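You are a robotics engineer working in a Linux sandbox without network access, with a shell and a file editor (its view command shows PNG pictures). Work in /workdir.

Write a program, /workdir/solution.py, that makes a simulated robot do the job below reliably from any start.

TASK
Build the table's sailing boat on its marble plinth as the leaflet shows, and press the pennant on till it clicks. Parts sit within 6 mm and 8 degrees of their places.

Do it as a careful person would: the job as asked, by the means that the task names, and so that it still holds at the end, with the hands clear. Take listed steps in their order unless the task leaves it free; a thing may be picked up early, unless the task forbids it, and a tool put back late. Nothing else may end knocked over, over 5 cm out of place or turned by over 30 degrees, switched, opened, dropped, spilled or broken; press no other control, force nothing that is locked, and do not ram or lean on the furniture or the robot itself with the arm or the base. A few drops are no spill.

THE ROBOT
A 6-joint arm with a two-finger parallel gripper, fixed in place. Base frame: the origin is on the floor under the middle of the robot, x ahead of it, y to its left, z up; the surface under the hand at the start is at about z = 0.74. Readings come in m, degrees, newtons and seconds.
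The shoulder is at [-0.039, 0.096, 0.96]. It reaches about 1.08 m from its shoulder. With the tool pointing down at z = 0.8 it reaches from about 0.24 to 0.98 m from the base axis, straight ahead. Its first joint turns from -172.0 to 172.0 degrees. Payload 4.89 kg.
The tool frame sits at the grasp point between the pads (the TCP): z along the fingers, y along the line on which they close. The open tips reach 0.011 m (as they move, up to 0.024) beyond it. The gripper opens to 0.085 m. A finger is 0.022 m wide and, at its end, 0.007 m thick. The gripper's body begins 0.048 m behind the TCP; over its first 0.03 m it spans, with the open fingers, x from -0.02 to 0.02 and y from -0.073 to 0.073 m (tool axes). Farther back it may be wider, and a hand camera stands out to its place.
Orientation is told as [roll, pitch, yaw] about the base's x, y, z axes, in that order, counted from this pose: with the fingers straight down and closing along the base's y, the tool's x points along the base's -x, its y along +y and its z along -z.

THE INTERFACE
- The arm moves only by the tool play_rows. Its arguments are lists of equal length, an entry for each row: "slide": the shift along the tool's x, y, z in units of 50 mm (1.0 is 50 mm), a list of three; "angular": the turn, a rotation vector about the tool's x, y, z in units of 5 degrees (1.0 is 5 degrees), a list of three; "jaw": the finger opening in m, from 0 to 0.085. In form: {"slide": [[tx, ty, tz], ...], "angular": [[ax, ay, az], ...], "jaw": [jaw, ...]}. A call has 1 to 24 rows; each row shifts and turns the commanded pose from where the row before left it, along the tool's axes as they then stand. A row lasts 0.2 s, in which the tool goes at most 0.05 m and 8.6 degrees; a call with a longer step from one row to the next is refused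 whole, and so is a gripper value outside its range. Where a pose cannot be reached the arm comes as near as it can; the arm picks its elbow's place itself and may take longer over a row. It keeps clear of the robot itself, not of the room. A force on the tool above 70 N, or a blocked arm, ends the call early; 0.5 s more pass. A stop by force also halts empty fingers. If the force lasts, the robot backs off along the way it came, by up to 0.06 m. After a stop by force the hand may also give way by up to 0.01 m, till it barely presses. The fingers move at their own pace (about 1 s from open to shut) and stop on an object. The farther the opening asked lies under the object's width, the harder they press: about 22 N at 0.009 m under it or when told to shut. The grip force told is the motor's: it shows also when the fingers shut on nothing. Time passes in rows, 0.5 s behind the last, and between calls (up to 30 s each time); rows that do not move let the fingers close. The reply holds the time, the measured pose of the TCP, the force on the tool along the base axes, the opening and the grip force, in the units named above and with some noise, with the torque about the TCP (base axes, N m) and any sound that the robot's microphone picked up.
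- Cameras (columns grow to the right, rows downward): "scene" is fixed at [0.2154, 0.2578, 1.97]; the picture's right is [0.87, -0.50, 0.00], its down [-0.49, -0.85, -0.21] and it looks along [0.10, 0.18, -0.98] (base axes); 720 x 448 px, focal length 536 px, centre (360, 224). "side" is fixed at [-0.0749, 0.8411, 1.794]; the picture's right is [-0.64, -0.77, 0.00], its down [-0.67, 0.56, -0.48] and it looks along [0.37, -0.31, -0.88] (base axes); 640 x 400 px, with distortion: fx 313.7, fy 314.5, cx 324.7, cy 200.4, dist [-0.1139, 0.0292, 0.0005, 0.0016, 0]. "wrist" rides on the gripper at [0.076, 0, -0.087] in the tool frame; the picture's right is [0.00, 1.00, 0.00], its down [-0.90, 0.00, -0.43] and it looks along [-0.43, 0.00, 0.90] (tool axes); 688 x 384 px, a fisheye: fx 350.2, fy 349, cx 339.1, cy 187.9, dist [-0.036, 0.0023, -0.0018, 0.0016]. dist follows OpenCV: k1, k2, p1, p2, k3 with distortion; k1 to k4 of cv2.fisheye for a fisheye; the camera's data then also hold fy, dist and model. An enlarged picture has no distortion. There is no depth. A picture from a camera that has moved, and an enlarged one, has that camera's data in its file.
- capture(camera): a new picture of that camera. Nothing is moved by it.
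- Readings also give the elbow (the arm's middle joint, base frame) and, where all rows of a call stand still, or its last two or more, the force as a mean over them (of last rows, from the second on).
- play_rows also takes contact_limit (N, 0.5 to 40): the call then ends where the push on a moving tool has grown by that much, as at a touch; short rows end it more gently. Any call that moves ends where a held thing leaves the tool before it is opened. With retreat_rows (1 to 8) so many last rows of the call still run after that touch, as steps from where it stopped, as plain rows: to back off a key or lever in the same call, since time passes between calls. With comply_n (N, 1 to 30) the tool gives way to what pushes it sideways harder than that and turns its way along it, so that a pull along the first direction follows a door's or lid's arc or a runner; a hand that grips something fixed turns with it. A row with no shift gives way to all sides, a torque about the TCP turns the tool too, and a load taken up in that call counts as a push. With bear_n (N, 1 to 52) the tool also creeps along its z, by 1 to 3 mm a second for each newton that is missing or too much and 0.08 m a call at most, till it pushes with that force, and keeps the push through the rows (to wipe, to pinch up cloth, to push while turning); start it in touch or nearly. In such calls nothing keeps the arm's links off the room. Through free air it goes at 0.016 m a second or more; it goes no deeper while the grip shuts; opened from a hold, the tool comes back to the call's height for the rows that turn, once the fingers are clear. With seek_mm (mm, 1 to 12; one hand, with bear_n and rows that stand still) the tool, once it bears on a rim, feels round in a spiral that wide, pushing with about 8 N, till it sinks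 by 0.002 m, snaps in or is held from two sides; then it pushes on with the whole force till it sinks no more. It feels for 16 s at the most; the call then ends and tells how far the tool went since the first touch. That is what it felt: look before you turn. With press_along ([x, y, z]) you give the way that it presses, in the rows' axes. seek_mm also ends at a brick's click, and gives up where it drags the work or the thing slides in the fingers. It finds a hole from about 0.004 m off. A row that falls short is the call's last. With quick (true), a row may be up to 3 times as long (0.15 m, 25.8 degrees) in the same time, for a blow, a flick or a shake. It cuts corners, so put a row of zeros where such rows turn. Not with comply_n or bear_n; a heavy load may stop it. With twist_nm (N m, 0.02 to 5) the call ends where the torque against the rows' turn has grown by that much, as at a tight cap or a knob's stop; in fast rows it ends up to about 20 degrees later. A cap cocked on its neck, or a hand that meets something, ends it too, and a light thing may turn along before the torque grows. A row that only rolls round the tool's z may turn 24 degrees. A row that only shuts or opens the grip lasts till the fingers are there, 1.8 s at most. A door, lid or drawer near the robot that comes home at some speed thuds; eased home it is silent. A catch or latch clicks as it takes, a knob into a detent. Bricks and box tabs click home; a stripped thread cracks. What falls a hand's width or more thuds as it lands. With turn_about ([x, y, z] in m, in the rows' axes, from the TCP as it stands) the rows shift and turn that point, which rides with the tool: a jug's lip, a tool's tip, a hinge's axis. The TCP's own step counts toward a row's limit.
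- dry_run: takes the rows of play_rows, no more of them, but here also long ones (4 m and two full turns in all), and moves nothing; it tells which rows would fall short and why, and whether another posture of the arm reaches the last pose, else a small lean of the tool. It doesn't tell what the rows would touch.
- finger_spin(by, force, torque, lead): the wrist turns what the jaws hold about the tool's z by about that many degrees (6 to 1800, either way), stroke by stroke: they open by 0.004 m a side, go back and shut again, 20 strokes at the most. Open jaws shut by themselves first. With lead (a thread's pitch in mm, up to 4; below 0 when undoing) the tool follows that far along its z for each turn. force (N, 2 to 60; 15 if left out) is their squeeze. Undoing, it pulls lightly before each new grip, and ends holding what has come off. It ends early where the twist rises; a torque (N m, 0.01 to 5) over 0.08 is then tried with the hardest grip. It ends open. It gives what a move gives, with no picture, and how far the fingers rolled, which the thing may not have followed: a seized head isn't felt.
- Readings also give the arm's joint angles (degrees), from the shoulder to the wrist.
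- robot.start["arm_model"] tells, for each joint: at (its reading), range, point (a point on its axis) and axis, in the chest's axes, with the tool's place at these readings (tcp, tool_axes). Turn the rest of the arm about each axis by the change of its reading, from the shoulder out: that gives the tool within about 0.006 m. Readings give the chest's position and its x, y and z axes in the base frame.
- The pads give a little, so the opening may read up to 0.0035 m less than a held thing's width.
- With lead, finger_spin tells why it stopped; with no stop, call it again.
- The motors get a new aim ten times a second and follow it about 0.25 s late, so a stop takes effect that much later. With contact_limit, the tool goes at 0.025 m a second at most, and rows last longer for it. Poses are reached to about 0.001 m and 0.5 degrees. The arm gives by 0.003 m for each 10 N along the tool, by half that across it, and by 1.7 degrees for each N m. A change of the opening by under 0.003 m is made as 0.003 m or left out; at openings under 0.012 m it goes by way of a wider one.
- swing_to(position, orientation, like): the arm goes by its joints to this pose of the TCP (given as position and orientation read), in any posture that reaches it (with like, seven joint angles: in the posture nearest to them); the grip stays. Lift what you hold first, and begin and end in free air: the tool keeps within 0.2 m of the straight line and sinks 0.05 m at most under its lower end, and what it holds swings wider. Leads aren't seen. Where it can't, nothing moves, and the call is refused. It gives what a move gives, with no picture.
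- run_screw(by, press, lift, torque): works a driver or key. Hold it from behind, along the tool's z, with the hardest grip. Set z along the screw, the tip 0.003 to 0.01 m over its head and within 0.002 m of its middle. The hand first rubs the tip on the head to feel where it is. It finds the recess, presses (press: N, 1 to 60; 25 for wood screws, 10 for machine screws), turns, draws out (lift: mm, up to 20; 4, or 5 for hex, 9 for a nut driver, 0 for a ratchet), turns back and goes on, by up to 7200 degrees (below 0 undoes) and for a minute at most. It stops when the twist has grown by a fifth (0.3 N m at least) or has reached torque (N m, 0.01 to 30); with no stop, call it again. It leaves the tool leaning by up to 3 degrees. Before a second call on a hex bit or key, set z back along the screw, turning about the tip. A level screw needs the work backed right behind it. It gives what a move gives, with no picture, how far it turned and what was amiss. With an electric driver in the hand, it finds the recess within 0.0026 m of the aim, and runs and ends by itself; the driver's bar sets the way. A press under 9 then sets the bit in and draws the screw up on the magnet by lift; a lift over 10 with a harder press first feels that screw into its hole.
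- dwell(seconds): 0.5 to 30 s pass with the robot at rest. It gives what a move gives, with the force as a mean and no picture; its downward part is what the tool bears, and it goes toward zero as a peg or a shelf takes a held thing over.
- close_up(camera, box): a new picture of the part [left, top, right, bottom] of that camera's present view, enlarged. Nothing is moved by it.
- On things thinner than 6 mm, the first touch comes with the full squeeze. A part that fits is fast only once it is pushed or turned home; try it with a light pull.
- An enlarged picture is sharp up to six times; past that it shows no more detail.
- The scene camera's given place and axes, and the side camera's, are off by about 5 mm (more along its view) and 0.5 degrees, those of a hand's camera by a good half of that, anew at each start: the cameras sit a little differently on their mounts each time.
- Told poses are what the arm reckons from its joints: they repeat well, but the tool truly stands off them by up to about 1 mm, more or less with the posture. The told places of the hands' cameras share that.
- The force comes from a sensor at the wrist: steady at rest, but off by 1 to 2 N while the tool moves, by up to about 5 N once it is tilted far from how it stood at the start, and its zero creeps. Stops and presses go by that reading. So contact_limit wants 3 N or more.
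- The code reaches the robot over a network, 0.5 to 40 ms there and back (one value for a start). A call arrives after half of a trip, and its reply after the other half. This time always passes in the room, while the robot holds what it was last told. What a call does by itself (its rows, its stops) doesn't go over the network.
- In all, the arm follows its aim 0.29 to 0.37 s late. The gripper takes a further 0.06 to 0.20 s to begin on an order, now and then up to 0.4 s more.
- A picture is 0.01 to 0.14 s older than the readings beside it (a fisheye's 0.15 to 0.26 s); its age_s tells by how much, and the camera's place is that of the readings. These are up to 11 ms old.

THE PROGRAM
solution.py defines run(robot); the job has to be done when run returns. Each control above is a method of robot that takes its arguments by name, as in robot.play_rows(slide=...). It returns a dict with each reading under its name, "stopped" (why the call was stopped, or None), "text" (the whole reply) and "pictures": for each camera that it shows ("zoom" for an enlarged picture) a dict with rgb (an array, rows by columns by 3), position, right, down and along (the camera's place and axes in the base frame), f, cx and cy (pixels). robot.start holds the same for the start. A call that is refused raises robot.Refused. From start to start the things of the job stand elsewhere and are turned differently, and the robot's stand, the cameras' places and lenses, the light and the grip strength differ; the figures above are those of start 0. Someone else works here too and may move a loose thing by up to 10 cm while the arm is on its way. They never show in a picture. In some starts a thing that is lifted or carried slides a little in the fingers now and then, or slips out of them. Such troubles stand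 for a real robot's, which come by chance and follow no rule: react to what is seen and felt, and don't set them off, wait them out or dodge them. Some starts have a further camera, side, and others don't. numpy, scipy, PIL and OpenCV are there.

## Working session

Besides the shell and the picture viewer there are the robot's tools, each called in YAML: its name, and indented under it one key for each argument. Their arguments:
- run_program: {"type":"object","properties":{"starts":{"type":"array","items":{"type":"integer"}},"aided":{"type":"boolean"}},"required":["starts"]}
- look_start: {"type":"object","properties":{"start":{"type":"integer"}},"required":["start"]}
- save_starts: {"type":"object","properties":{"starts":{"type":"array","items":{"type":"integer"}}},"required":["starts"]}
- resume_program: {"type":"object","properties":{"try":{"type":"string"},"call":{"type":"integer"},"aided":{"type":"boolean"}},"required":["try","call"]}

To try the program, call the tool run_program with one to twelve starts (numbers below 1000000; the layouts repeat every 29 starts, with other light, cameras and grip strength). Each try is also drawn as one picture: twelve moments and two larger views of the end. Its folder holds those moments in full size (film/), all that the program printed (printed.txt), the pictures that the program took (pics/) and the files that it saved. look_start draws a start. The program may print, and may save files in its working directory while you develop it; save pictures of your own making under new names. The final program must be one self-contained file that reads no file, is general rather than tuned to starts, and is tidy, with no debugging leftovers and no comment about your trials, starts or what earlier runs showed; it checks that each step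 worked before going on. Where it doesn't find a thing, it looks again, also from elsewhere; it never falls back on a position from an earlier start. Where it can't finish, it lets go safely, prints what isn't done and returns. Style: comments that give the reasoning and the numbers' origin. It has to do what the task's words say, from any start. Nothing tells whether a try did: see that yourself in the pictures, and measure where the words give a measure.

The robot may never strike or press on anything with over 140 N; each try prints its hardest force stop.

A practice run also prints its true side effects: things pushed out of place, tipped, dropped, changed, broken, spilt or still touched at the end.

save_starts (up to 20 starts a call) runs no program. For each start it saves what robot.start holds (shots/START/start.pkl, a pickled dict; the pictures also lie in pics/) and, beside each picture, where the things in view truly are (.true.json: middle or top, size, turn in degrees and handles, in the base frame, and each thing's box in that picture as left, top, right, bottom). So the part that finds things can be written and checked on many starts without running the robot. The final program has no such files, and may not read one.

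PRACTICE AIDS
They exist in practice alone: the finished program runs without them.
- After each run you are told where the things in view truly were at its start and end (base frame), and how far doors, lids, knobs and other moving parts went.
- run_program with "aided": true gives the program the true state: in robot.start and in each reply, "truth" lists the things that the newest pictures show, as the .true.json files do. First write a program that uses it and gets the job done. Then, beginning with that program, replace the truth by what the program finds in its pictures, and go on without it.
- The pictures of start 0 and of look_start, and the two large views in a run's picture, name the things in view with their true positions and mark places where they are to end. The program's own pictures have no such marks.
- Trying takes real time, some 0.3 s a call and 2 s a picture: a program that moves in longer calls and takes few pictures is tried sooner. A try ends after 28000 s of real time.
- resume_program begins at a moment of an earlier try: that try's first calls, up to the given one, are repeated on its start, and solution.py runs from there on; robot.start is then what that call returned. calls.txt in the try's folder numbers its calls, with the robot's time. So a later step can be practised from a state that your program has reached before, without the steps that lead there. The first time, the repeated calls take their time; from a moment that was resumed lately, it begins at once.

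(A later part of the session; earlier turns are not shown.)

View /workdir/v/a.png

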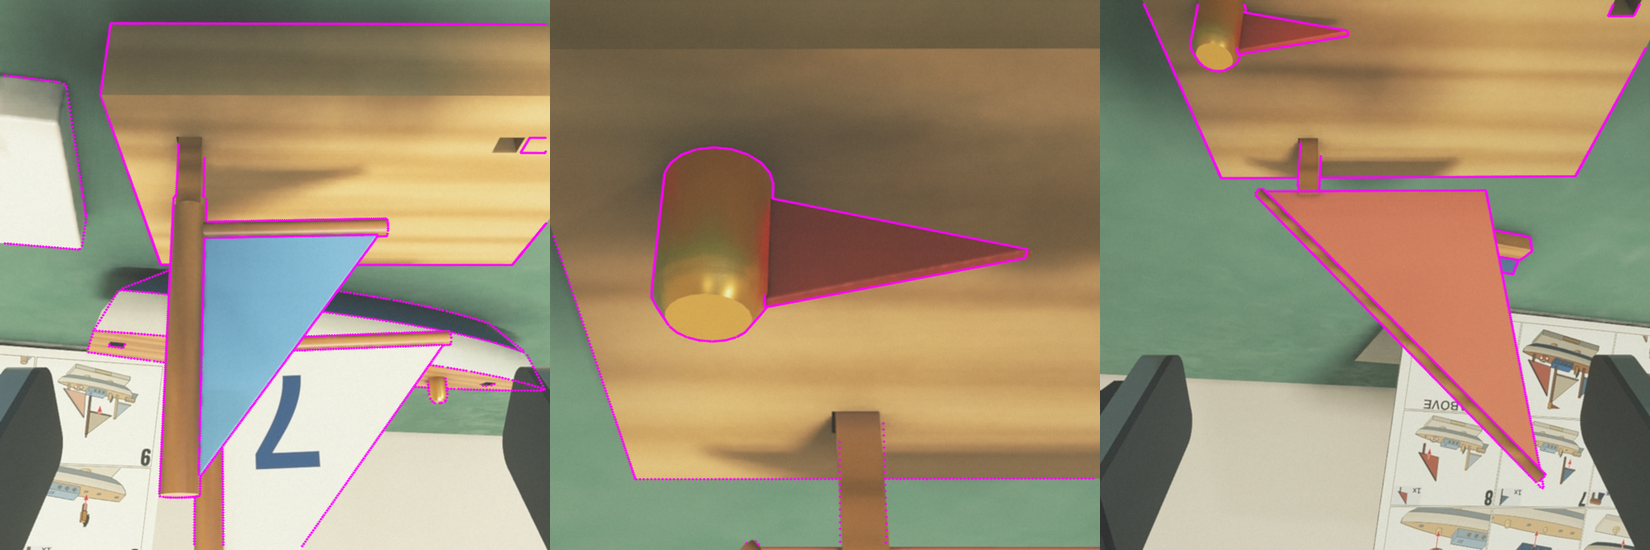

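```bash
cd /workdir && ls -la . src dev && for f in src/00_head.py src/10_geometry.py src/20_shapes.py src/25_parts.py; do echo "=== $f"; cat $f; done
```

```text
.:
total 64
drwxr-xr-x  9 agent agent  4096 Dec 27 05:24 .
drwxr-xr-x 22 root  root   4096 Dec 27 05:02 ..
drwxr-xr-x  2 agent agent  4096 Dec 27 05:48 dev
-rw-r--r--  1 agent agent   592 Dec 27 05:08 mont.py
drwxr-xr-x  2 agent agent  4096 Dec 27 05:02 pics
drwxr-xr-x  8 agent agent  4096 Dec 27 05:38 runs
drwxr-xr-x 22 agent agent  4096 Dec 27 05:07 shots
-rw-r--r--  1 agent agent 19397 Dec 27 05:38 solution.py
drwxr-xr-x  2 agent agent  4096 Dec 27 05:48 src
drwxr-xr-x  3 agent agent  4096 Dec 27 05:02 start0
drwxr-xr-x  2 agent agent  4096 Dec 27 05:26 v

dev:
total 128
drwxr-xr-x 2 agent agent  4096 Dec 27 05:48 .
drwxr-xr-x 9 agent agent  4096 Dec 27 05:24 ..
-rw-r--r-- 1 agent agent 15978 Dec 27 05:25 b1.pkl
-rw-r--r-- 1 agent agent 16420 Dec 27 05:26 b2.pkl
-rw-r--r-- 1 agent agent  1444 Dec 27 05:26 b2.py
-rw-r--r-- 1 agent agent  1811 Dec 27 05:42 b3.py
-rw-r--r-- 1 agent agent 16420 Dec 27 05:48 b4.pkl
-rw-r--r-- 1 agent agent  1513 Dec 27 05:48 b4.py
-rw-r--r-- 1 agent agent  4637 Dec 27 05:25 bundle.py
-rw-r--r-- 1 agent agent 17188 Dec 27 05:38 exp1.py
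-rw-r--r-- 1 agent agent  1623 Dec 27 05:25 meas.py
-rw-r--r-- 1 agent agent  4347 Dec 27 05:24 params.py
-rw-r--r-- 1 agent agent   314 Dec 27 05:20 show.py
-rw-r--r-- 1 agent agent  5441 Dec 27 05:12 x0.py

src:
total 44
drwxr-xr-x 2 agent agent 4096 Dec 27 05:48 .
drwxr-xr-x 9 agent agent 4096 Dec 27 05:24 ..
-rw-r--r-- 1 agent agent  216 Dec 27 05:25 00_head.py
-rw-r--r-- 1 agent agent 2424 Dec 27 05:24 10_geometry.py
-rw-r--r-- 1 agent agent 6221 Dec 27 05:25 20_shapes.py
-rw-r--r-- 1 agent agent 4425 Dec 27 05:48 25_parts.py
-rw-r--r-- 1 agent agent 1295 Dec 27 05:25 30_hand.py
-rw-r--r-- 1 agent agent 7697 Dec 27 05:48 40_fit.py
=== src/00_head.py
from functools import cached_property, lru_cache

import cv2
import numpy as np
from scipy.ndimage import gaussian_filter1d
from scipy.spatial import ConvexHull, cKDTree
from scipy.spatial.transform import Rotation

=== src/10_geometry.py
# --------------------------------------------------------------------------- geometry
# Poses are 4 x 4 matrices, lengths are metres, and angles are degrees.

UP = np.array([0.0, 0.0, 1.0])


def pose(position=(0, 0, 0), rotation=None):
    result = np.eye(4)
    result[:3, 3] = position
    if rotation is not None:
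        result[:3, :3] = rotation
    return result


def turn(axis, degrees):
    """A pure rotation about "x", "y", "z" or a unit vector."""
    if isinstance(axis, str):
        axis = np.eye(3)["xyz".index(axis)]
    return pose(rotation=cv2.Rodrigues(np.radians(degrees) * np.asarray(axis, float))[0])


def nudge(step):
    """The pose for six numbers: a shift and a rotation vector in radians."""
    return pose(step[:3], cv2.Rodrigues(np.array(step[3:6], float))[0])


def as_step(transform):
    """The inverse of nudge."""
    return np.r_[transform[:3, 3], Rotation.from_matrix(transform[:3, :3]).as_rotvec()]


def inverse(transform):
    back = transform[:3, :3].T
    return pose(-back @ transform[:3, 3], back)


def apply(transform, points):
    return np.asarray(points, float) @ transform[:3, :3].T + transform[:3, 3]


def shifted(transform, shift):
    """The same pose, moved along the base axes."""
    return pose(transform[:3, 3] + shift, transform[:3, :3])


def unit(vectors):
    vectors = np.asarray(vectors, float)
    return vectors / np.maximum(np.linalg.norm(vectors, axis=-1, keepdims=True), 1e-12)


def angle_between(first, second):
    return float(np.degrees(np.arccos(np.clip(unit(first) @ unit(second), -1, 1))))


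def difference(first, second):
    """The distance and the angle between two poses."""
    cosine = (np.trace(first[:3, :3].T @ second[:3, :3]) - 1) / 2
    return (float(np.linalg.norm(first[:3, 3] - second[:3, 3])),
            float(np.degrees(np.arccos(np.clip(cosine, -1, 1)))))


def between(first, second, share):
    """The pose that lies the given share of the straight way from one pose to another."""
    swing = as_step(inverse(first) @ second)[3:] * share
    return pose(first[:3, 3] * (1 - share) + second[:3, 3] * share,
                first[:3, :3] @ cv2.Rodrigues(swing)[0])


def heading(transform):
    return float(np.degrees(np.arctan2(transform[1, 0], transform[0, 0])))


def levelled(transform):
    """The upright pose with the same place and heading."""
    return pose(transform[:3, 3]) @ turn("z", heading(transform))


=== src/20_shapes.py
# --------------------------------------------------------------------------- shapes
# Every thing is a union of painted convex solids, given by their corners in millimetres.

# Typical colours in the cameras' pictures. Only their differences are used, so that a colour
# cast or another exposure does not matter.
PAINTS = {
    "table": (112, 150, 118), "wood": (195, 138, 82), "pine": (210, 165, 95),
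    "brass": (195, 148, 62), "hole": (52, 52, 56), "blue": (85, 140, 195),
    "navy": (68, 96, 135), "red": (195, 78, 62), "orange": (205, 112, 84),
    "white": (218, 215, 203), "marble": (188, 182, 167), "hand": (52, 57, 55),
}
PAINT = {name: index for index, name in enumerate(PAINTS)}


def box(x, y, z):
    return np.array([(a, b, c) for a in x for b in y for c in z], float)


def rounded_box(x, y, z, radius):
    """A box whose edges are rounded, with three facets to the quarter circle."""
    core = box(*[(low + radius, high - radius) for low, high in (x, y, z)])
    side, slant = radius, radius * np.sqrt(0.5)
    bumps = np.array([(side, 0, 0), (0, side, 0), (0, 0, side), (slant, slant, 0),
                      (slant, 0, slant), (0, slant, slant)])
    outward = np.sign(core - core.mean(0))
    return (core[:, None] + outward[:, None] * bumps).reshape(-1, 3)


def lathe(profile, x=0.0, sides=20):
    """An upright round solid at the given x, from (z, radius) pairs."""
    angles = np.arange(sides) * 2 * np.pi / sides
    return np.array([(x + r * np.cos(a), r * np.sin(a), z) for z, r in profile for a in angles])


def rod(start, end, radius, sides=12):
    start, end = np.array(start, float), np.array(end, float)
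    along = unit(end - start)
    first = unit(np.cross(along, (0.3, 1.0, 0.0) if abs(along[1]) < 0.9 else (1.0, 0.0, 0.0)))
    angles = np.arange(sides)[:, None] * 2 * np.pi / sides
    ring = radius * (np.cos(angles) * first + np.sin(angles) * np.cross(along, first))
    return np.vstack([start + ring, end + ring])


def plate(outline, thickness):
    """A flat piece in the boat's middle plane, from (x, z) corners."""
    return np.array([(x, y, z) for x, z in outline for y in (-thickness / 2, thickness / 2)])


def ring_pieces(radius, tube, count, sides=12):
    """A torus round z, as convex pieces."""
    around = np.arange(sides) * 2 * np.pi / sides
    reach, height = radius + tube * np.cos(around), tube * np.sin(around)
    cuts = [np.c_[reach * np.cos(a), reach * np.sin(a), height]
            for a in np.arange(count + 1) * 2 * np.pi / count]
    return [np.vstack(pair) for pair in zip(cuts, cuts[1:])]


def square_hole(x, y, z, width):
    """The mouth of a hole, as a dark patch that stands a hair above the surface."""
    return box((x - width / 2, x + width / 2), (y - width / 2, y + width / 2), (z + 0.01, z + 0.04))


class Shape:
    """Painted convex solids, with what is needed to cast rays and to draw outlines."""

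    def __init__(self, solids):
        corners, planes, edges, self.first_plane = [], [], [], []
        corner_count = plane_count = 0
        for number, (points, _) in enumerate(solids):
            hull = ConvexHull(points / 1000)
            _, kept, face = np.unique(np.round(hull.equations, 5) + 0.0, axis=0,
                                      return_index=True, return_inverse=True)
            face = face.ravel() + plane_count
            for one, triangle in enumerate(hull.simplices):
                for opposite, other in enumerate(hull.neighbors[one]):
                    if face[one] < face[other]:
                        ends = np.delete(triangle, opposite) + corner_count
                        edges.append((*ends, face[one], face[other], number))
            self.first_plane.append(plane_count)
            corners.append(hull.points)
            planes.append(hull.equations[kept])
            corner_count += len(points)
            plane_count += len(kept)
        self.solids = corners
        self.corners = np.vstack(corners)
        self.planes = np.vstack(planes)
        self.edges = np.array(edges)
        self.paints = np.array([PAINT[paint] for _, paint in solids])
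        self.low, self.high = self.corners.min(0), self.corners.max(0)
        self.middle = (self.low + self.high) / 2
        self.radius = float(np.linalg.norm(self.corners - self.middle, axis=1).max())

    def cast(self, origin, rays):
        """For unit rays in the shape's frame: how far each goes, and which solid it meets."""
        reach, solid = np.full(len(rays), np.inf), np.zeros(len(rays), int)
        to_middle = self.middle - origin
        near = np.flatnonzero(to_middle @ to_middle - (rays @ to_middle) ** 2 < self.radius ** 2)
        gap = -(self.planes[:, :3] @ origin + self.planes[:, 3])
        for begin in range(0, len(near), 2000):
            chosen = near[begin:begin + 2000]
            slope = rays[chosen] @ self.planes[:, :3].T
            slope[slope == 0] = 1e-12
            meets = gap / slope
            enter = np.maximum.reduceat(np.where(slope < 0, meets, -np.inf), self.first_plane, 1)
            leave = np.minimum.reduceat(np.where(slope > 0, meets, np.inf), self.first_plane, 1)
            enter[(enter >= leave) | (enter < 0)] = np.inf
            reach[chosen], solid[chosen] = enter.min(1), enter.argmin(1)
        return reach, solid

    def rim(self, eye):
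        """The edges that bound each solid as seen from a point in the shape's frame."""
        facing = self.planes[:, :3] @ eye + self.planes[:, 3] > 0
        return self.edges[facing[self.edges[:, 2]] != facing[self.edges[:, 3]]]

    @cached_property
    def cloud(self):
        """Points on the outside, about 3 mm apart (more on large things), for clearances."""
        spacing = max(0.003, self.radius / 35)
        found = []
        for points in self.solids:
            for a, b, c in points[ConvexHull(points).simplices]:
                steps = int(np.linalg.norm([b - a, c - a, c - b], axis=1).max() / spacing) + 1
                i, j = np.triu_indices(steps + 1)
                found.append(a + np.outer(i, b - a) / steps + np.outer(j - i, c - a) / steps)
        found = np.vstack(found)
        return found[np.unique(np.round(found / spacing), axis=0, return_index=True)[1]]


=== src/25_parts.py
# --------------------------------------------------------------------------- the kit
# All sizes were measured in close-ups of the hand's camera. A part's frame has x toward the bow
# and z up; its origin lies on the axis of its tenon or hole, at the level that it is seated on.

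TABLE = 0.74
HOLE = 8.6                # square holes; the 8 mm tenons have chamfers of 0.9 mm
TENON = 22.0              # how deep a tenon goes in
DECK_HOLES = {"rudder": -145, "mizzen": -100, "wheel": -68, "main sail": 16, "jib": 112}
DECK_HALF_WIDTHS = (20.0, 22.6, 24.7, 26.45, 27.75, 28.6, 29.0, 29.05, 28.8, 28.2, 27.05, 25.2,
                    22.5, 18.95, 14.4, 8.8, 2.0)          # every 20 mm from stern to bow


def tenon(top):
    return np.vstack([box((-4, 4), (-4, 4), (top, 1.5 - TENON)),
                      box((-3.1, 3.1), (-3.1, 3.1), (-TENON,))]), "wood"


def plinth_solids():
    solids = [(rounded_box((-120, 120), (-50, 50), (0, 20), 1.5), "marble"),
              (box((-35, 35), (-50.4, -50), (3, 17)), "brass")]         # the name plate
    for x, radius in ((-50, 5.5), (50, 4.0)):       # the thick peg is the one toward the stern
        solids += [(lathe([(20, 13), (30, 13)], x), "brass"),
                   (lathe([(30, radius), (43, radius), (46, radius - 1.85)], x), "brass")]
    return solids


def hull_solids():
    def waterline(z, length, width):
        return np.array([(x * length, side * half * width, z) for side in (-1, 1)
                         for x, half in zip(range(-160, 161, 20), DECK_HALF_WIDTHS)])
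    lines = [waterline(0, 1, 1), waterline(-0.3, 1, 1), waterline(-26.4, 0.93, 0.94),
             waterline(-46, 0.75, 0.63)]
    solids = [(np.vstack(lines[k:k + 2]), paint) for k, paint in enumerate(("wood", "white", "navy"))]
    solids += [(square_hole(x, 0, 0, HOLE), "hole") for x in DECK_HOLES.values()]
    return solids + [(lathe([(0, 4), (8.5, 4), (12, 2.3)], -28), "brass"),      # the cabin's peg
                     (lathe([(0, 6), (12.5, 6), (16, 4)], 70), "brass")]        # the bollard


def wheel_solids():
    hub = np.array([-8.0, 0.0, 23.5])
    solids = [tenon(0), (rounded_box((-6, 6), (-6, 6), (0, 27.4), 0.9), "brass")]
    solids += [(piece[:, [2, 0, 1]] + hub, "wood") for piece in ring_pieces(12.55, 1.83, 16, 8)]
    for angle in np.arange(4) * np.pi / 4:
        spoke = 17 * np.array([0, np.cos(angle), np.sin(angle)])
        solids.append((rod(hub - spoke, hub + spoke, 1.13, 6), "wood"))
    return solids


def mast_solids(foot, top, boom, tack, clew, head, paint):
    """A round mast on a square tenon, with a boom (x, z, radius) and a triangular sail."""
    boom_end, boom_z, boom_radius = boom
    return [tenon(foot), (lathe([(foot, 5.47), (top, 5.47)]), "wood"),
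            (rod((-4.5, 0, boom_z), (boom_end, 0, boom_z), boom_radius), "wood"),
            (plate([(-5.2, tack), (clew, tack), (-5.2, head)], 2.5), paint)]


def block_solids(spare_x):
    return [(box((-85, 85), (-60, 60), (0, 30)), "pine"), (square_hole(spare_x, -35, 30, HOLE), "hole")]


SOLIDS = {
    "plinth": plinth_solids(),
    "hull": hull_solids(),
    "cabin": [(box((-62, 16), (-18, 18), (0, 20)), "blue"), (square_hole(0, 0, 20, 10.3), "hole")],
    "lifebuoy": [(piece + (0, 0, 5.3), "white" if k // 3 % 2 else "red")
                 for k, piece in enumerate(ring_pieces(12.75, 5.3, 24, 14))],
    "wheel": wheel_solids(),
    "rudder": [tenon(-0.4), (rounded_box((-34, 8), (-6, 6), (-0.4, 15), 1.4), "wood"),
               (plate([(-20, -0.4), (-34, -0.4), (-45.9, -28), (-20, -28)], 4.2), "navy")],
    "mizzen": mast_solids(22.8, 115.0, (-64.5, 34.0, 2.5), 37.3, -60.4, 110.3, "blue"),
    "jib": [tenon(23.7), (rod((19.9, 0, 25.7), (-83, 0, 138.5), 2.07), "wood"),
            (plate([(18.1, 25.1), (-74.2, 25.1), (-83.2, 141.5)], 2.4), "orange")],
    "main sail": mast_solids(41.1, 165.0, (-99.9, 50.1, 2.9), 53.4, -96.6, 160.7, "white")
    + [(lathe([(165, 3.2), (176.3, 3.2), (178, 2.1)]), "brass")],
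    "pennant": [(lathe([(0, 7.5), (18.7, 7.5), (22, 5.45)]), "brass"),
                (plate([(-7, 3.2), (-7, 19.6), (-41, 11.85)], 2.0), "red")],
    "sail block": block_solids(-60),
    "fittings block": block_solids(-71),
    "leaflet": [(np.array([(x, y, z) for x in (-210, 210) for y, z in ((-100, 0), (80, 266), (80, 0))],
                          float), "white")],
}
SHAPES = {name: Shape(solids) for name, solids in SOLIDS.items()}
```

```bash
cd /workdir && for f in src/30_hand.py src/40_fit.py dev/x0.py dev/meas.py dev/show.py; do echo "=== $f"; cat $f; done
```

```text
=== src/30_hand.py
def finger_reach(jaw):
    """How far the tips stand beyond the TCP. They swing on links, from 0.011 m when open to
    0.024 m when shut, and an arc of radius 0.057 m passes through these two figures."""
    sine = jaw / 2 / 0.057 - 0.096
    return 0.024 - 0.057 * (1 - np.sqrt(1 - sine ** 2))


@lru_cache(maxsize=None)
def hand_shape(jaw_mm):
    """The hand as its camera sees it, a little too large, to mask what it hides."""
    half, tip = jaw_mm / 2, finger_reach(jaw_mm / 1000) * 1000
    solids = [box((-39, 39), (-40, 40), (-140, -62))]
    for side in (-1, 1):
        flip = (1, side, 1)
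        solids.append(box((-12.5, 12.5), (half - 1.5, half + 9), (tip - 40, tip + 1.5)) * flip)
        solids.append(np.vstack([box((-15, 15), (half + 4, half + 14), (tip - 20,)),
                                 box((-16, 16), (half - 2, half + 32), (tip - 58, tip - 40))]) * flip)
        solids.append(np.vstack([box((-21, 21), (half - 2, half + 14), (tip - 46, tip - 34)),
                                 box((-21, 21), (4, 22), (-85, -70))]) * flip)
        solids.append(np.vstack([box((-15, 15), (half + 15, half + 33), (tip - 58, tip - 42)),
                                 box((-15, 15), (30, 70), (-100, -80))]) * flip)
    return Shape([(points, "hand") for points in solids])


=== src/40_fit.py
# --------------------------------------------------------------------------- fitting outlines

def tone(rgb):
    """Colours as two log ratios, which shadows hardly change, and a weakened brightness."""
    logs = np.log(np.asarray(rgb, np.float32) + 8)
    return np.stack([logs[..., 0] - logs[..., 1], logs[..., 2] - logs[..., 1],
                     0.35 * logs.mean(-1)], -1)


TONES = tone(list(PAINTS.values()))


class Picture:
    """An undistorted picture; `mount` is the pose of the camera as the robot tells it."""

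    def __init__(self, data, tool=None, jaw=None):
        self.rgb = np.asarray(data["rgb"])[..., :3].astype(np.float32)
        axes = np.array([data["right"], data["down"], data["along"]], float).T
        self.mount = pose(data["position"], Rotation.from_matrix(axes).as_matrix())
        self.camera = self.mount
        self.focus = float(data["f"])
        # The told centre counts from the picture's corner, array indices from a pixel's middle.
        self.centre = np.array([data["cx"], data["cy"]], float) - 0.5
        self.size = np.array(self.rgb.shape[1::-1])
        self.tool, self.jaw = tool, jaw

    @property
    def eye(self):
        return self.camera[:3, 3]

    def project(self, points, camera=None):
        local = apply(inverse(self.camera if camera is None else camera), points)
        return local[..., :2] / np.maximum(local[..., 2:], 1e-4) * self.focus + self.centre

    def rays(self, pixels):
        flat = (np.asarray(pixels, float) - self.centre) / self.focus
        return unit(np.c_[flat, np.ones(len(flat))]) @ self.camera[:3, :3].T

    def contains(self, pixels, border=0):
        return np.all((pixels >= border) & (pixels <= self.size - 1 - border), axis=-1)

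    def sample(self, pixels, image=None):
        """Colours at a two-dimensional array of pixel places."""
        return cv2.remap(self.rgb if image is None else image, pixels.astype(np.float32), None,
                         cv2.INTER_LINEAR, borderMode=cv2.BORDER_REPLICATE)

    def trace(self, pixels, bodies):
        """What these pixels should show: the distance, the body, its solid and its paint."""
        rays = self.rays(pixels)
        reach = np.full(len(rays), np.inf)
        body, solid = np.full(len(rays), -1), np.zeros(len(rays), int)
        paint = np.full(len(rays), PAINT["table"])
        for number, (shape, place) in enumerate(bodies):
            far, which = shape.cast(apply(inverse(place), self.eye), rays @ place[:3, :3])
            nearer = far < reach
            reach[nearer], body[nearer], solid[nearer] = far[nearer], number, which[nearer]
            paint[nearer] = shape.paints[which[nearer]]
        return reach, body, solid, paint


class Outline:
    """Points on the visible paint borders of a shape, and where one picture shows them."""

    def __init__(self, picture, shape, place, others=(), count=500):
        self.picture = picture
        edges = shape.rim(apply(inverse(place), picture.eye))
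        ends = apply(place, shape.corners[edges[:, :2]])
        in_front = np.all((ends - picture.eye) @ picture.camera[:3, 2] > 0.01, axis=1)
        edges, ends = edges[in_front], ends[in_front]
        flat = picture.project(ends)
        lengths = np.minimum(np.linalg.norm(flat[:, 1] - flat[:, 0], axis=1), 3000) + 1e-9
        total = np.r_[0, np.cumsum(lengths)]
        marks = np.arange(1.0, total[-1], np.clip(total[-1] / (2 * count), 2.0, 8.0))
        index = np.searchsorted(total, marks) - 1
        share = ((marks - total[index]) / lengths[index])[:, None]
        edges, flat = edges[index], flat[index]
        points = shape.corners[edges[:, 0]] * (1 - share) + shape.corners[edges[:, 1]] * share
        pixels = picture.project(apply(place, points))
        normals = unit(flat[:, 1] - flat[:, 0])[:, ::-1] * (1, -1)

        # A ray to each side of a point tells whether it is in sight, and between which paints.
        keep = picture.contains(pixels, 4)
        edges, share, points, pixels, normals = (
            array[keep] for array in (edges, share, points, pixels, normals))
        bodies = [(shape, place), *others]
        sides = [picture.trace(pixels + 1.2 * sign * normals, bodies) for sign in (-1, 1)]
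        own = [(body == 0) & (solid == edges[:, 4]) for _, body, solid, _ in sides]
        normals[own[1]] *= -1
        inside = shape.paints[edges[:, 4]]
        outside = np.where(own[1], sides[0][3], sides[1][3])
        beyond = np.where(own[1], sides[0][0], sides[1][0])
        distance = np.linalg.norm(apply(place, points) - picture.eye, axis=1)
        contrast = TONES[outside] - TONES[inside]
        # Wood before wood shows only by its shading, and only where there is a gap behind it.
        faint = np.linalg.norm(contrast, axis=1) < 0.2
        keep = ((own[0] != own[1]) & (outside != PAINT["hand"])
                & (beyond > distance + np.where(faint, 0.004, -0.0012)))
        self.edges, self.share, self.points = edges[keep], share[keep], points[keep]
        self.pixels, self.normals = pixels[keep], normals[keep]
        self.contrast, self.faint = contrast[keep], faint[keep]
        self.scale = distance[keep] / picture.focus
        self.found = self.pixels
        self.weight = np.zeros(len(self.points))

    def search(self, width):
        """Looks for each border up to `width` metres to either side of where it should be."""
        count = len(self.points)
        if count == 0:
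            return self
        span = max(3.0, width / np.median(self.scale))
        step = max(0.5, span / 40)
        offsets = np.arange(-span - 3, span + 3.01, step)
        lines = self.pixels[:, None] + offsets[:, None] * self.normals[:, None]
        along = (self.normals[:, ::-1] * (1, -1))[:, None]
        colours = sum(self.picture.sample(lines + k * along) for k in (-1.5, 0, 1.5)) / 3
        colours = gaussian_filter1d(colours, max(1.0, 0.7 / step), axis=1, mode="nearest")
        lag = max(1, round(1.5 / step))
        change = tone(np.roll(colours, -lag, 1)) - tone(np.roll(colours, lag, 1))
        size = np.maximum(np.linalg.norm(self.contrast, axis=1), 0.2)
        match = np.einsum("nsc,nc->ns", change, self.contrast / size[:, None] ** 2)
        match[self.faint] = np.linalg.norm(change[self.faint], axis=2) / 0.2
        score = np.minimum(match, 0.35 + 0.3 * match) * (1 - 0.6 * (offsets / span) ** 2)
        score[:, np.abs(offsets) > span] = 0
        score[~self.picture.contains(lines, 2)] = 0
        rows, best = np.arange(count), np.clip(score.argmax(1), 2 * lag, len(offsets) - 2 * lag - 1)

        # Ratios shift a blurred border toward its dark side; the plain colours' slope does not.
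        jump = unit(colours[rows, best + lag] - colours[rows, best - lag])
        slope = np.einsum("nsc,nc->ns", np.gradient(colours, axis=1), jump)
        peak = np.where(np.abs(np.arange(len(offsets)) - best[:, None]) <= lag, slope, -1).argmax(1)
        peak = np.clip(peak, 1, len(offsets) - 2)
        before, top, after = (slope[rows, peak + k] for k in (-1, 0, 1))
        fine = np.clip((after - before) / np.maximum(2 * (2 * top - before - after), 1e-6), -1, 1)
        self.found = self.pixels + (offsets[peak] + fine * step)[:, None] * self.normals
        self.weight = np.clip((match[rows, best] - 0.1) / 0.25, 0, 1)
        self.weight[self.faint] *= 0.4 if width <= 0.001 else 0.0
        return self

    def misfit(self, place, camera=None):
        """How far, in metres, each point lies off its border with the shape at this place."""
        pixels = self.picture.project(apply(place, self.points), camera)
        return np.sum((pixels - self.found) * self.normals, axis=1) * self.scale


=== dev/x0.py
import numpy as np, pickle, time
from scipy.spatial.transform import Rotation as Rot
R0=np.diag([-1.,1,-1])
def pose_of(r):
    T=np.eye(4); T[:3,:3]=Rot.from_euler('xyz',r['orientation'],degrees=True).as_matrix()@R0; T[:3,3]=r['position']; return T
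CAM=np.eye(4); CAM[:3,:3]=np.array([[0,1,0],[-0.9029,0,-0.4298],[-0.4298,0,0.9029]]).T; CAM[:3,3]=[0.0765,0,-0.0862]
def ik(T):
    z=T[:3,2]; W=T[:3,3]-0.2421*z-np.array([0.06,0,0.96])
    q1=np.arctan2(W[1],W[0])-np.arcsin(0.134/np.hypot(W[0],W[1]))
    e=np.array([np.cos(q1),np.sin(q1),0]); n=np.array([-e[1],e[0],0])
    d=-np.arcsin(z@n); ph=np.arctan2(-z@e,-z[2])
    a=W@e-0.1*np.cos(ph); b=W[2]+0.1*np.sin(ph)
    c=(a*a+b*b-.425**2-.392**2)/(2*.425*.392)
    if abs(c)>1: return None
    q3=np.arccos(c); q2=np.arctan2(a,b)-np.arctan2(.392*np.sin(q3),.425+.392*c)
    u=np.cos(ph)*e-np.sin(ph)*np.array([0,0,1.])
    x0=-u; y0=np.cross(z,x0)
    q6=np.arctan2(T[:3,0]@y0,T[:3,0]@x0)
    return np.degrees([q1,q2,q3,q2+q3-ph,np.pi/2+d,q6])
def fk(q):
    q1,q2,q3,q4,q5,q6=np.radians(q)
    e=np.array([np.cos(q1),np.sin(q1),0]); n=np.array([-e[1],e[0],0]); k=np.array([0,0,1.])
    ph=q2+q3-q4; d=q5-np.pi/2
    u=np.cos(ph)*e-np.sin(ph)*k
    W=np.array([.06,0,.96])+.134*n+.425*(np.sin(q2)*e+np.cos(q2)*k)+.392*(np.sin(q2+q3)*e+np.cos(q2+q3)*k)+.1*u
    z=-(np.cos(ph)*k+np.sin(ph)*e)*np.cos(d)-n*np.sin(d)
    x0=-u;y0=np.cross(z,x0); x=np.cos(q6)*x0+np.sin(q6)*y0
    T=np.eye(4);T[:3,0]=x;T[:3,1]=np.cross(z,x);T[:3,2]=z;T[:3,3]=W+.2421*z
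    return T
class A:
    def __init__(s,robot):
        s.robot=robot; s.r=robot.start; s.jaw=0.085; s.n=0
    @property
    def T(s): return pose_of(s.r)
    def play(s,Ts,**kw):
        cur=s.T; sl=[];an=[]
        for T in Ts:
            D=np.linalg.inv(cur)@T; sl.append((D[:3,3]/.05).tolist()); an.append((Rot.from_matrix(D[:3,:3]).as_rotvec(degrees=True)/5).tolist()); cur=T
        for i in range(0,len(sl),24):
            s.r=s.robot.play_rows(slide=sl[i:i+24],angular=an[i:i+24],jaw=[s.jaw]*len(sl[i:i+24]),**kw)
            if s.r['stopped']: print('STOP',s.r['stopped']); break
    def line(s,T,step=.04,ang=7,**kw):
        A_=s.T; rv=Rot.from_matrix(A_[:3,:3].T@T[:3,:3]).as_rotvec()
        n=int(max(1,np.ceil(np.linalg.norm(T[:3,3]-A_[:3,3])/step),np.ceil(np.degrees(np.linalg.norm(rv))/ang)))
        Ts=[]
        for t in np.arange(1,n+1)/n:
            M=np.eye(4);M[:3,:3]=A_[:3,:3]@Rot.from_rotvec(rv*t).as_matrix();M[:3,3]=A_[:3,3]*(1-t)+T[:3,3]*t;Ts.append(M)
        s.play(Ts,**kw)
    def joint(s,T):
        qa=ik(s.T);qb=ik(T); n=1
        while True:
            Ts=[fk(qa+(qb-qa)*t) for t in np.arange(n+1)/n]
            if all(np.linalg.norm(a[:3,3]-b[:3,3])<.045 and Rot.from_matrix(a[:3,:3].T@b[:3,:3]).magnitude()<.14 for a,b in zip(Ts,Ts[1:])): break
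            n+=1
        s.play(Ts[1:])
    def go(s,T,h=1.06):
        a=s.T.copy(); b=T.copy()
        if a[2,3]<h-.01:
            a[2,3]=h
            while ik(a) is None or ik(a)[2]<15: a[:2,3]*=.98
            s.line(a)
        b[2,3]=max(h,b[2,3])
        while ik(b) is None or ik(b)[2]<15: b[:2,3]*=.98
        s.joint(b); s.line(T)
    def zoom(s,P,size):
        C=s.T@CAM; p=C[:3,:3].T@(np.array(P)-C[:3,3]); th=np.arctan2(np.hypot(p[0],p[1]),p[2]); r=350*th*(1-.036*th*th)/max(1e-9,np.hypot(p[0],p[1]))
        u,v=339+p[0]*r,188+p[1]*r; h=max(32,350*size/2/np.linalg.norm(p)); w=h*688/384
        s.r2=s.robot.close_up(camera='wrist',box=[float(max(0,u-w)),float(max(0,v-h)),float(min(688,u+w)),float(min(384,v+h))]); s.n+=1
        return s.r2['pictures']['zoom']
def view(P,dist,az,tilt):
    "camera looks at P, heading az, tilt from vertical"
    az,tilt=np.radians([az,tilt]); h=np.array([np.cos(az),np.sin(az),0]); al=np.sin(tilt)*h-np.array([0,0,np.cos(tilt)])
    ri=np.array([-h[1],h[0],0]); C=np.eye(4);C[:3,0]=ri;C[:3,2]=al;C[:3,1]=np.cross(al,ri);C[:3,3]=np.array(P)-dist*al
    return C@np.linalg.inv(CAM)
def clear(T,truth,m=.012):
    pts=[(x,y,z) for x in(-.011,.011) for y in(-.06,-.042,.042,.06) for z in np.arange(-.05,.015,.01)]
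    pts+=[(x,y,z) for x in(-.04,0,.04) for y in np.arange(-.075,.08,.015) for z in (-.05,-.08,-.12,-.16,-.2,-.25)]
    pts+=[(x,y,z) for x in(.05,.075,.1) for y in(-.03,0,.03) for z in (-.07,-.1,-.13)]
    P=np.array(pts)@T[:3,:3].T+T[:3,3]
    if P[:,2].min()<.74+m: return False
    for t in truth:
        R=Rot.from_euler('z',t['yaw'],degrees=True).as_matrix(); h=np.array(t['size'])/2
        if t['tilt']>20: h=np.array([.04,.04,.01])
        d=np.maximum(np.abs((P-t['centre'])@R)-h,0)
        if np.linalg.norm(d,axis=1).min()<m: return False
    return True
def survey(robot,jobs):
    a=A(robot); tr={t['name']:t for t in robot.start['truth']}; out=[]
    for name,off,size,views in jobs:
        t=tr[name]; P=np.array(t['centre'])+Rot.from_euler('z',t['yaw'],degrees=True).apply(off)
        for d,az,tilt in views:
            ok=False
            for dd in (0,.02,.04,.07,.1,.14):
                T=view(P,d+dd,t['yaw']+az,tilt); q=ik(T)
                if q is not None and 15<q[2]<155 and abs(q[5])<172 and -60<q[3]<200 and 35<q[4]<145 and clear(T,tr.values()): ok=True;break
            if not ok: print('skip',name,d,az,tilt); continue
            a.go(T,1.03); a.r=robot.dwell(seconds=.5); z=a.zoom(P,size)
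            out.append(dict(name=name,view=(d+dd,az,tilt),pic=z,T=a.T,q=a.r['joint angles']))
    pickle.dump((tr,out),open('survey.pkl','wb'))
    return a
=== dev/meas.py
import sys,pickle,json,time,os
sys.path[:0]=['/workdir','/workdir/dev']
for f in ('00_head','10_geometry','20_shapes','30_hand','40_fit'): exec(open(f'/workdir/src/{f}.py').read())
import params; params.make(globals()); P=params.P
from mont import mont
def draw(pic,bodies,only=None):
    im=pic.rgb.astype(np.uint8).copy()
    for k,(sh,pl) in enumerate(bodies):
        if only is not None and k not in only: continue
        o=Outline(pic,sh,pl,bodies[:k]+bodies[k+1:])
        for p in o.pixels: cv2.circle(im,tuple(np.round(p*8).astype(int)),8,(255,0,255),-1,cv2.LINE_AA,3)
    return im
def initial(tr):
    out={}
    def at(name,shape,R=None):
        t=tr[name]; M=turn('z',t['yaw'])@(np.eye(4) if R is None else R)
        return pose(t['centre'])@M@pose(-shape.middle)
    S={k:Shape(getattr(params,k)(P[k])) for k in P}
    out['wheel']=at('steering wheel',S['wheel'],turn('y',90))
    out['rudder']=at('boat rudder',S['rudder'],turn('x',90))
    for k,n in dict(buoy='red lifebuoy',cabin='blue cabin',pennant='red pennant',plinth='marble plinth',hull='boat hull',mizzen='blue mizzen sail',main='white main sail',jib='orange jib sail',block='sail block').items(): out[k]=at(n,S[k])
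    out['block2']=out['block'].copy(); out['block2']=pose([.63,.181,.74])@turn('z',-33)
    S['block2']=S['block']
    return S,out
if __name__=='__main__':
    tr,V=pickle.load(open('/workdir/runs/004_start0/survey.pkl','rb'))
    S,X=initial(tr)
    B=[(S[k],X[k]) for k in S]
    t=time.time()
    mont('/workdir/v/a.png',[draw(Picture(V[i]['pic']),B) for i in (0,7,14,18,23,29,32,35,39,45,50,53)],4,.6); print(time.time()-t)
=== dev/show.py
import pickle,cv2,sys
sys.path.insert(0,'/workdir')
from mont import mont
tr,out=pickle.load(open(sys.argv[1],'rb'))
def lab(i):
    im=out[i]['pic']['rgb'].copy(); cv2.putText(im,str(i),(5,30),0,1,(255,255,0),2); return im
mont(sys.argv[2],[lab(int(i)) for i in sys.argv[5:]],int(sys.argv[3]),float(sys.argv[4]))
```

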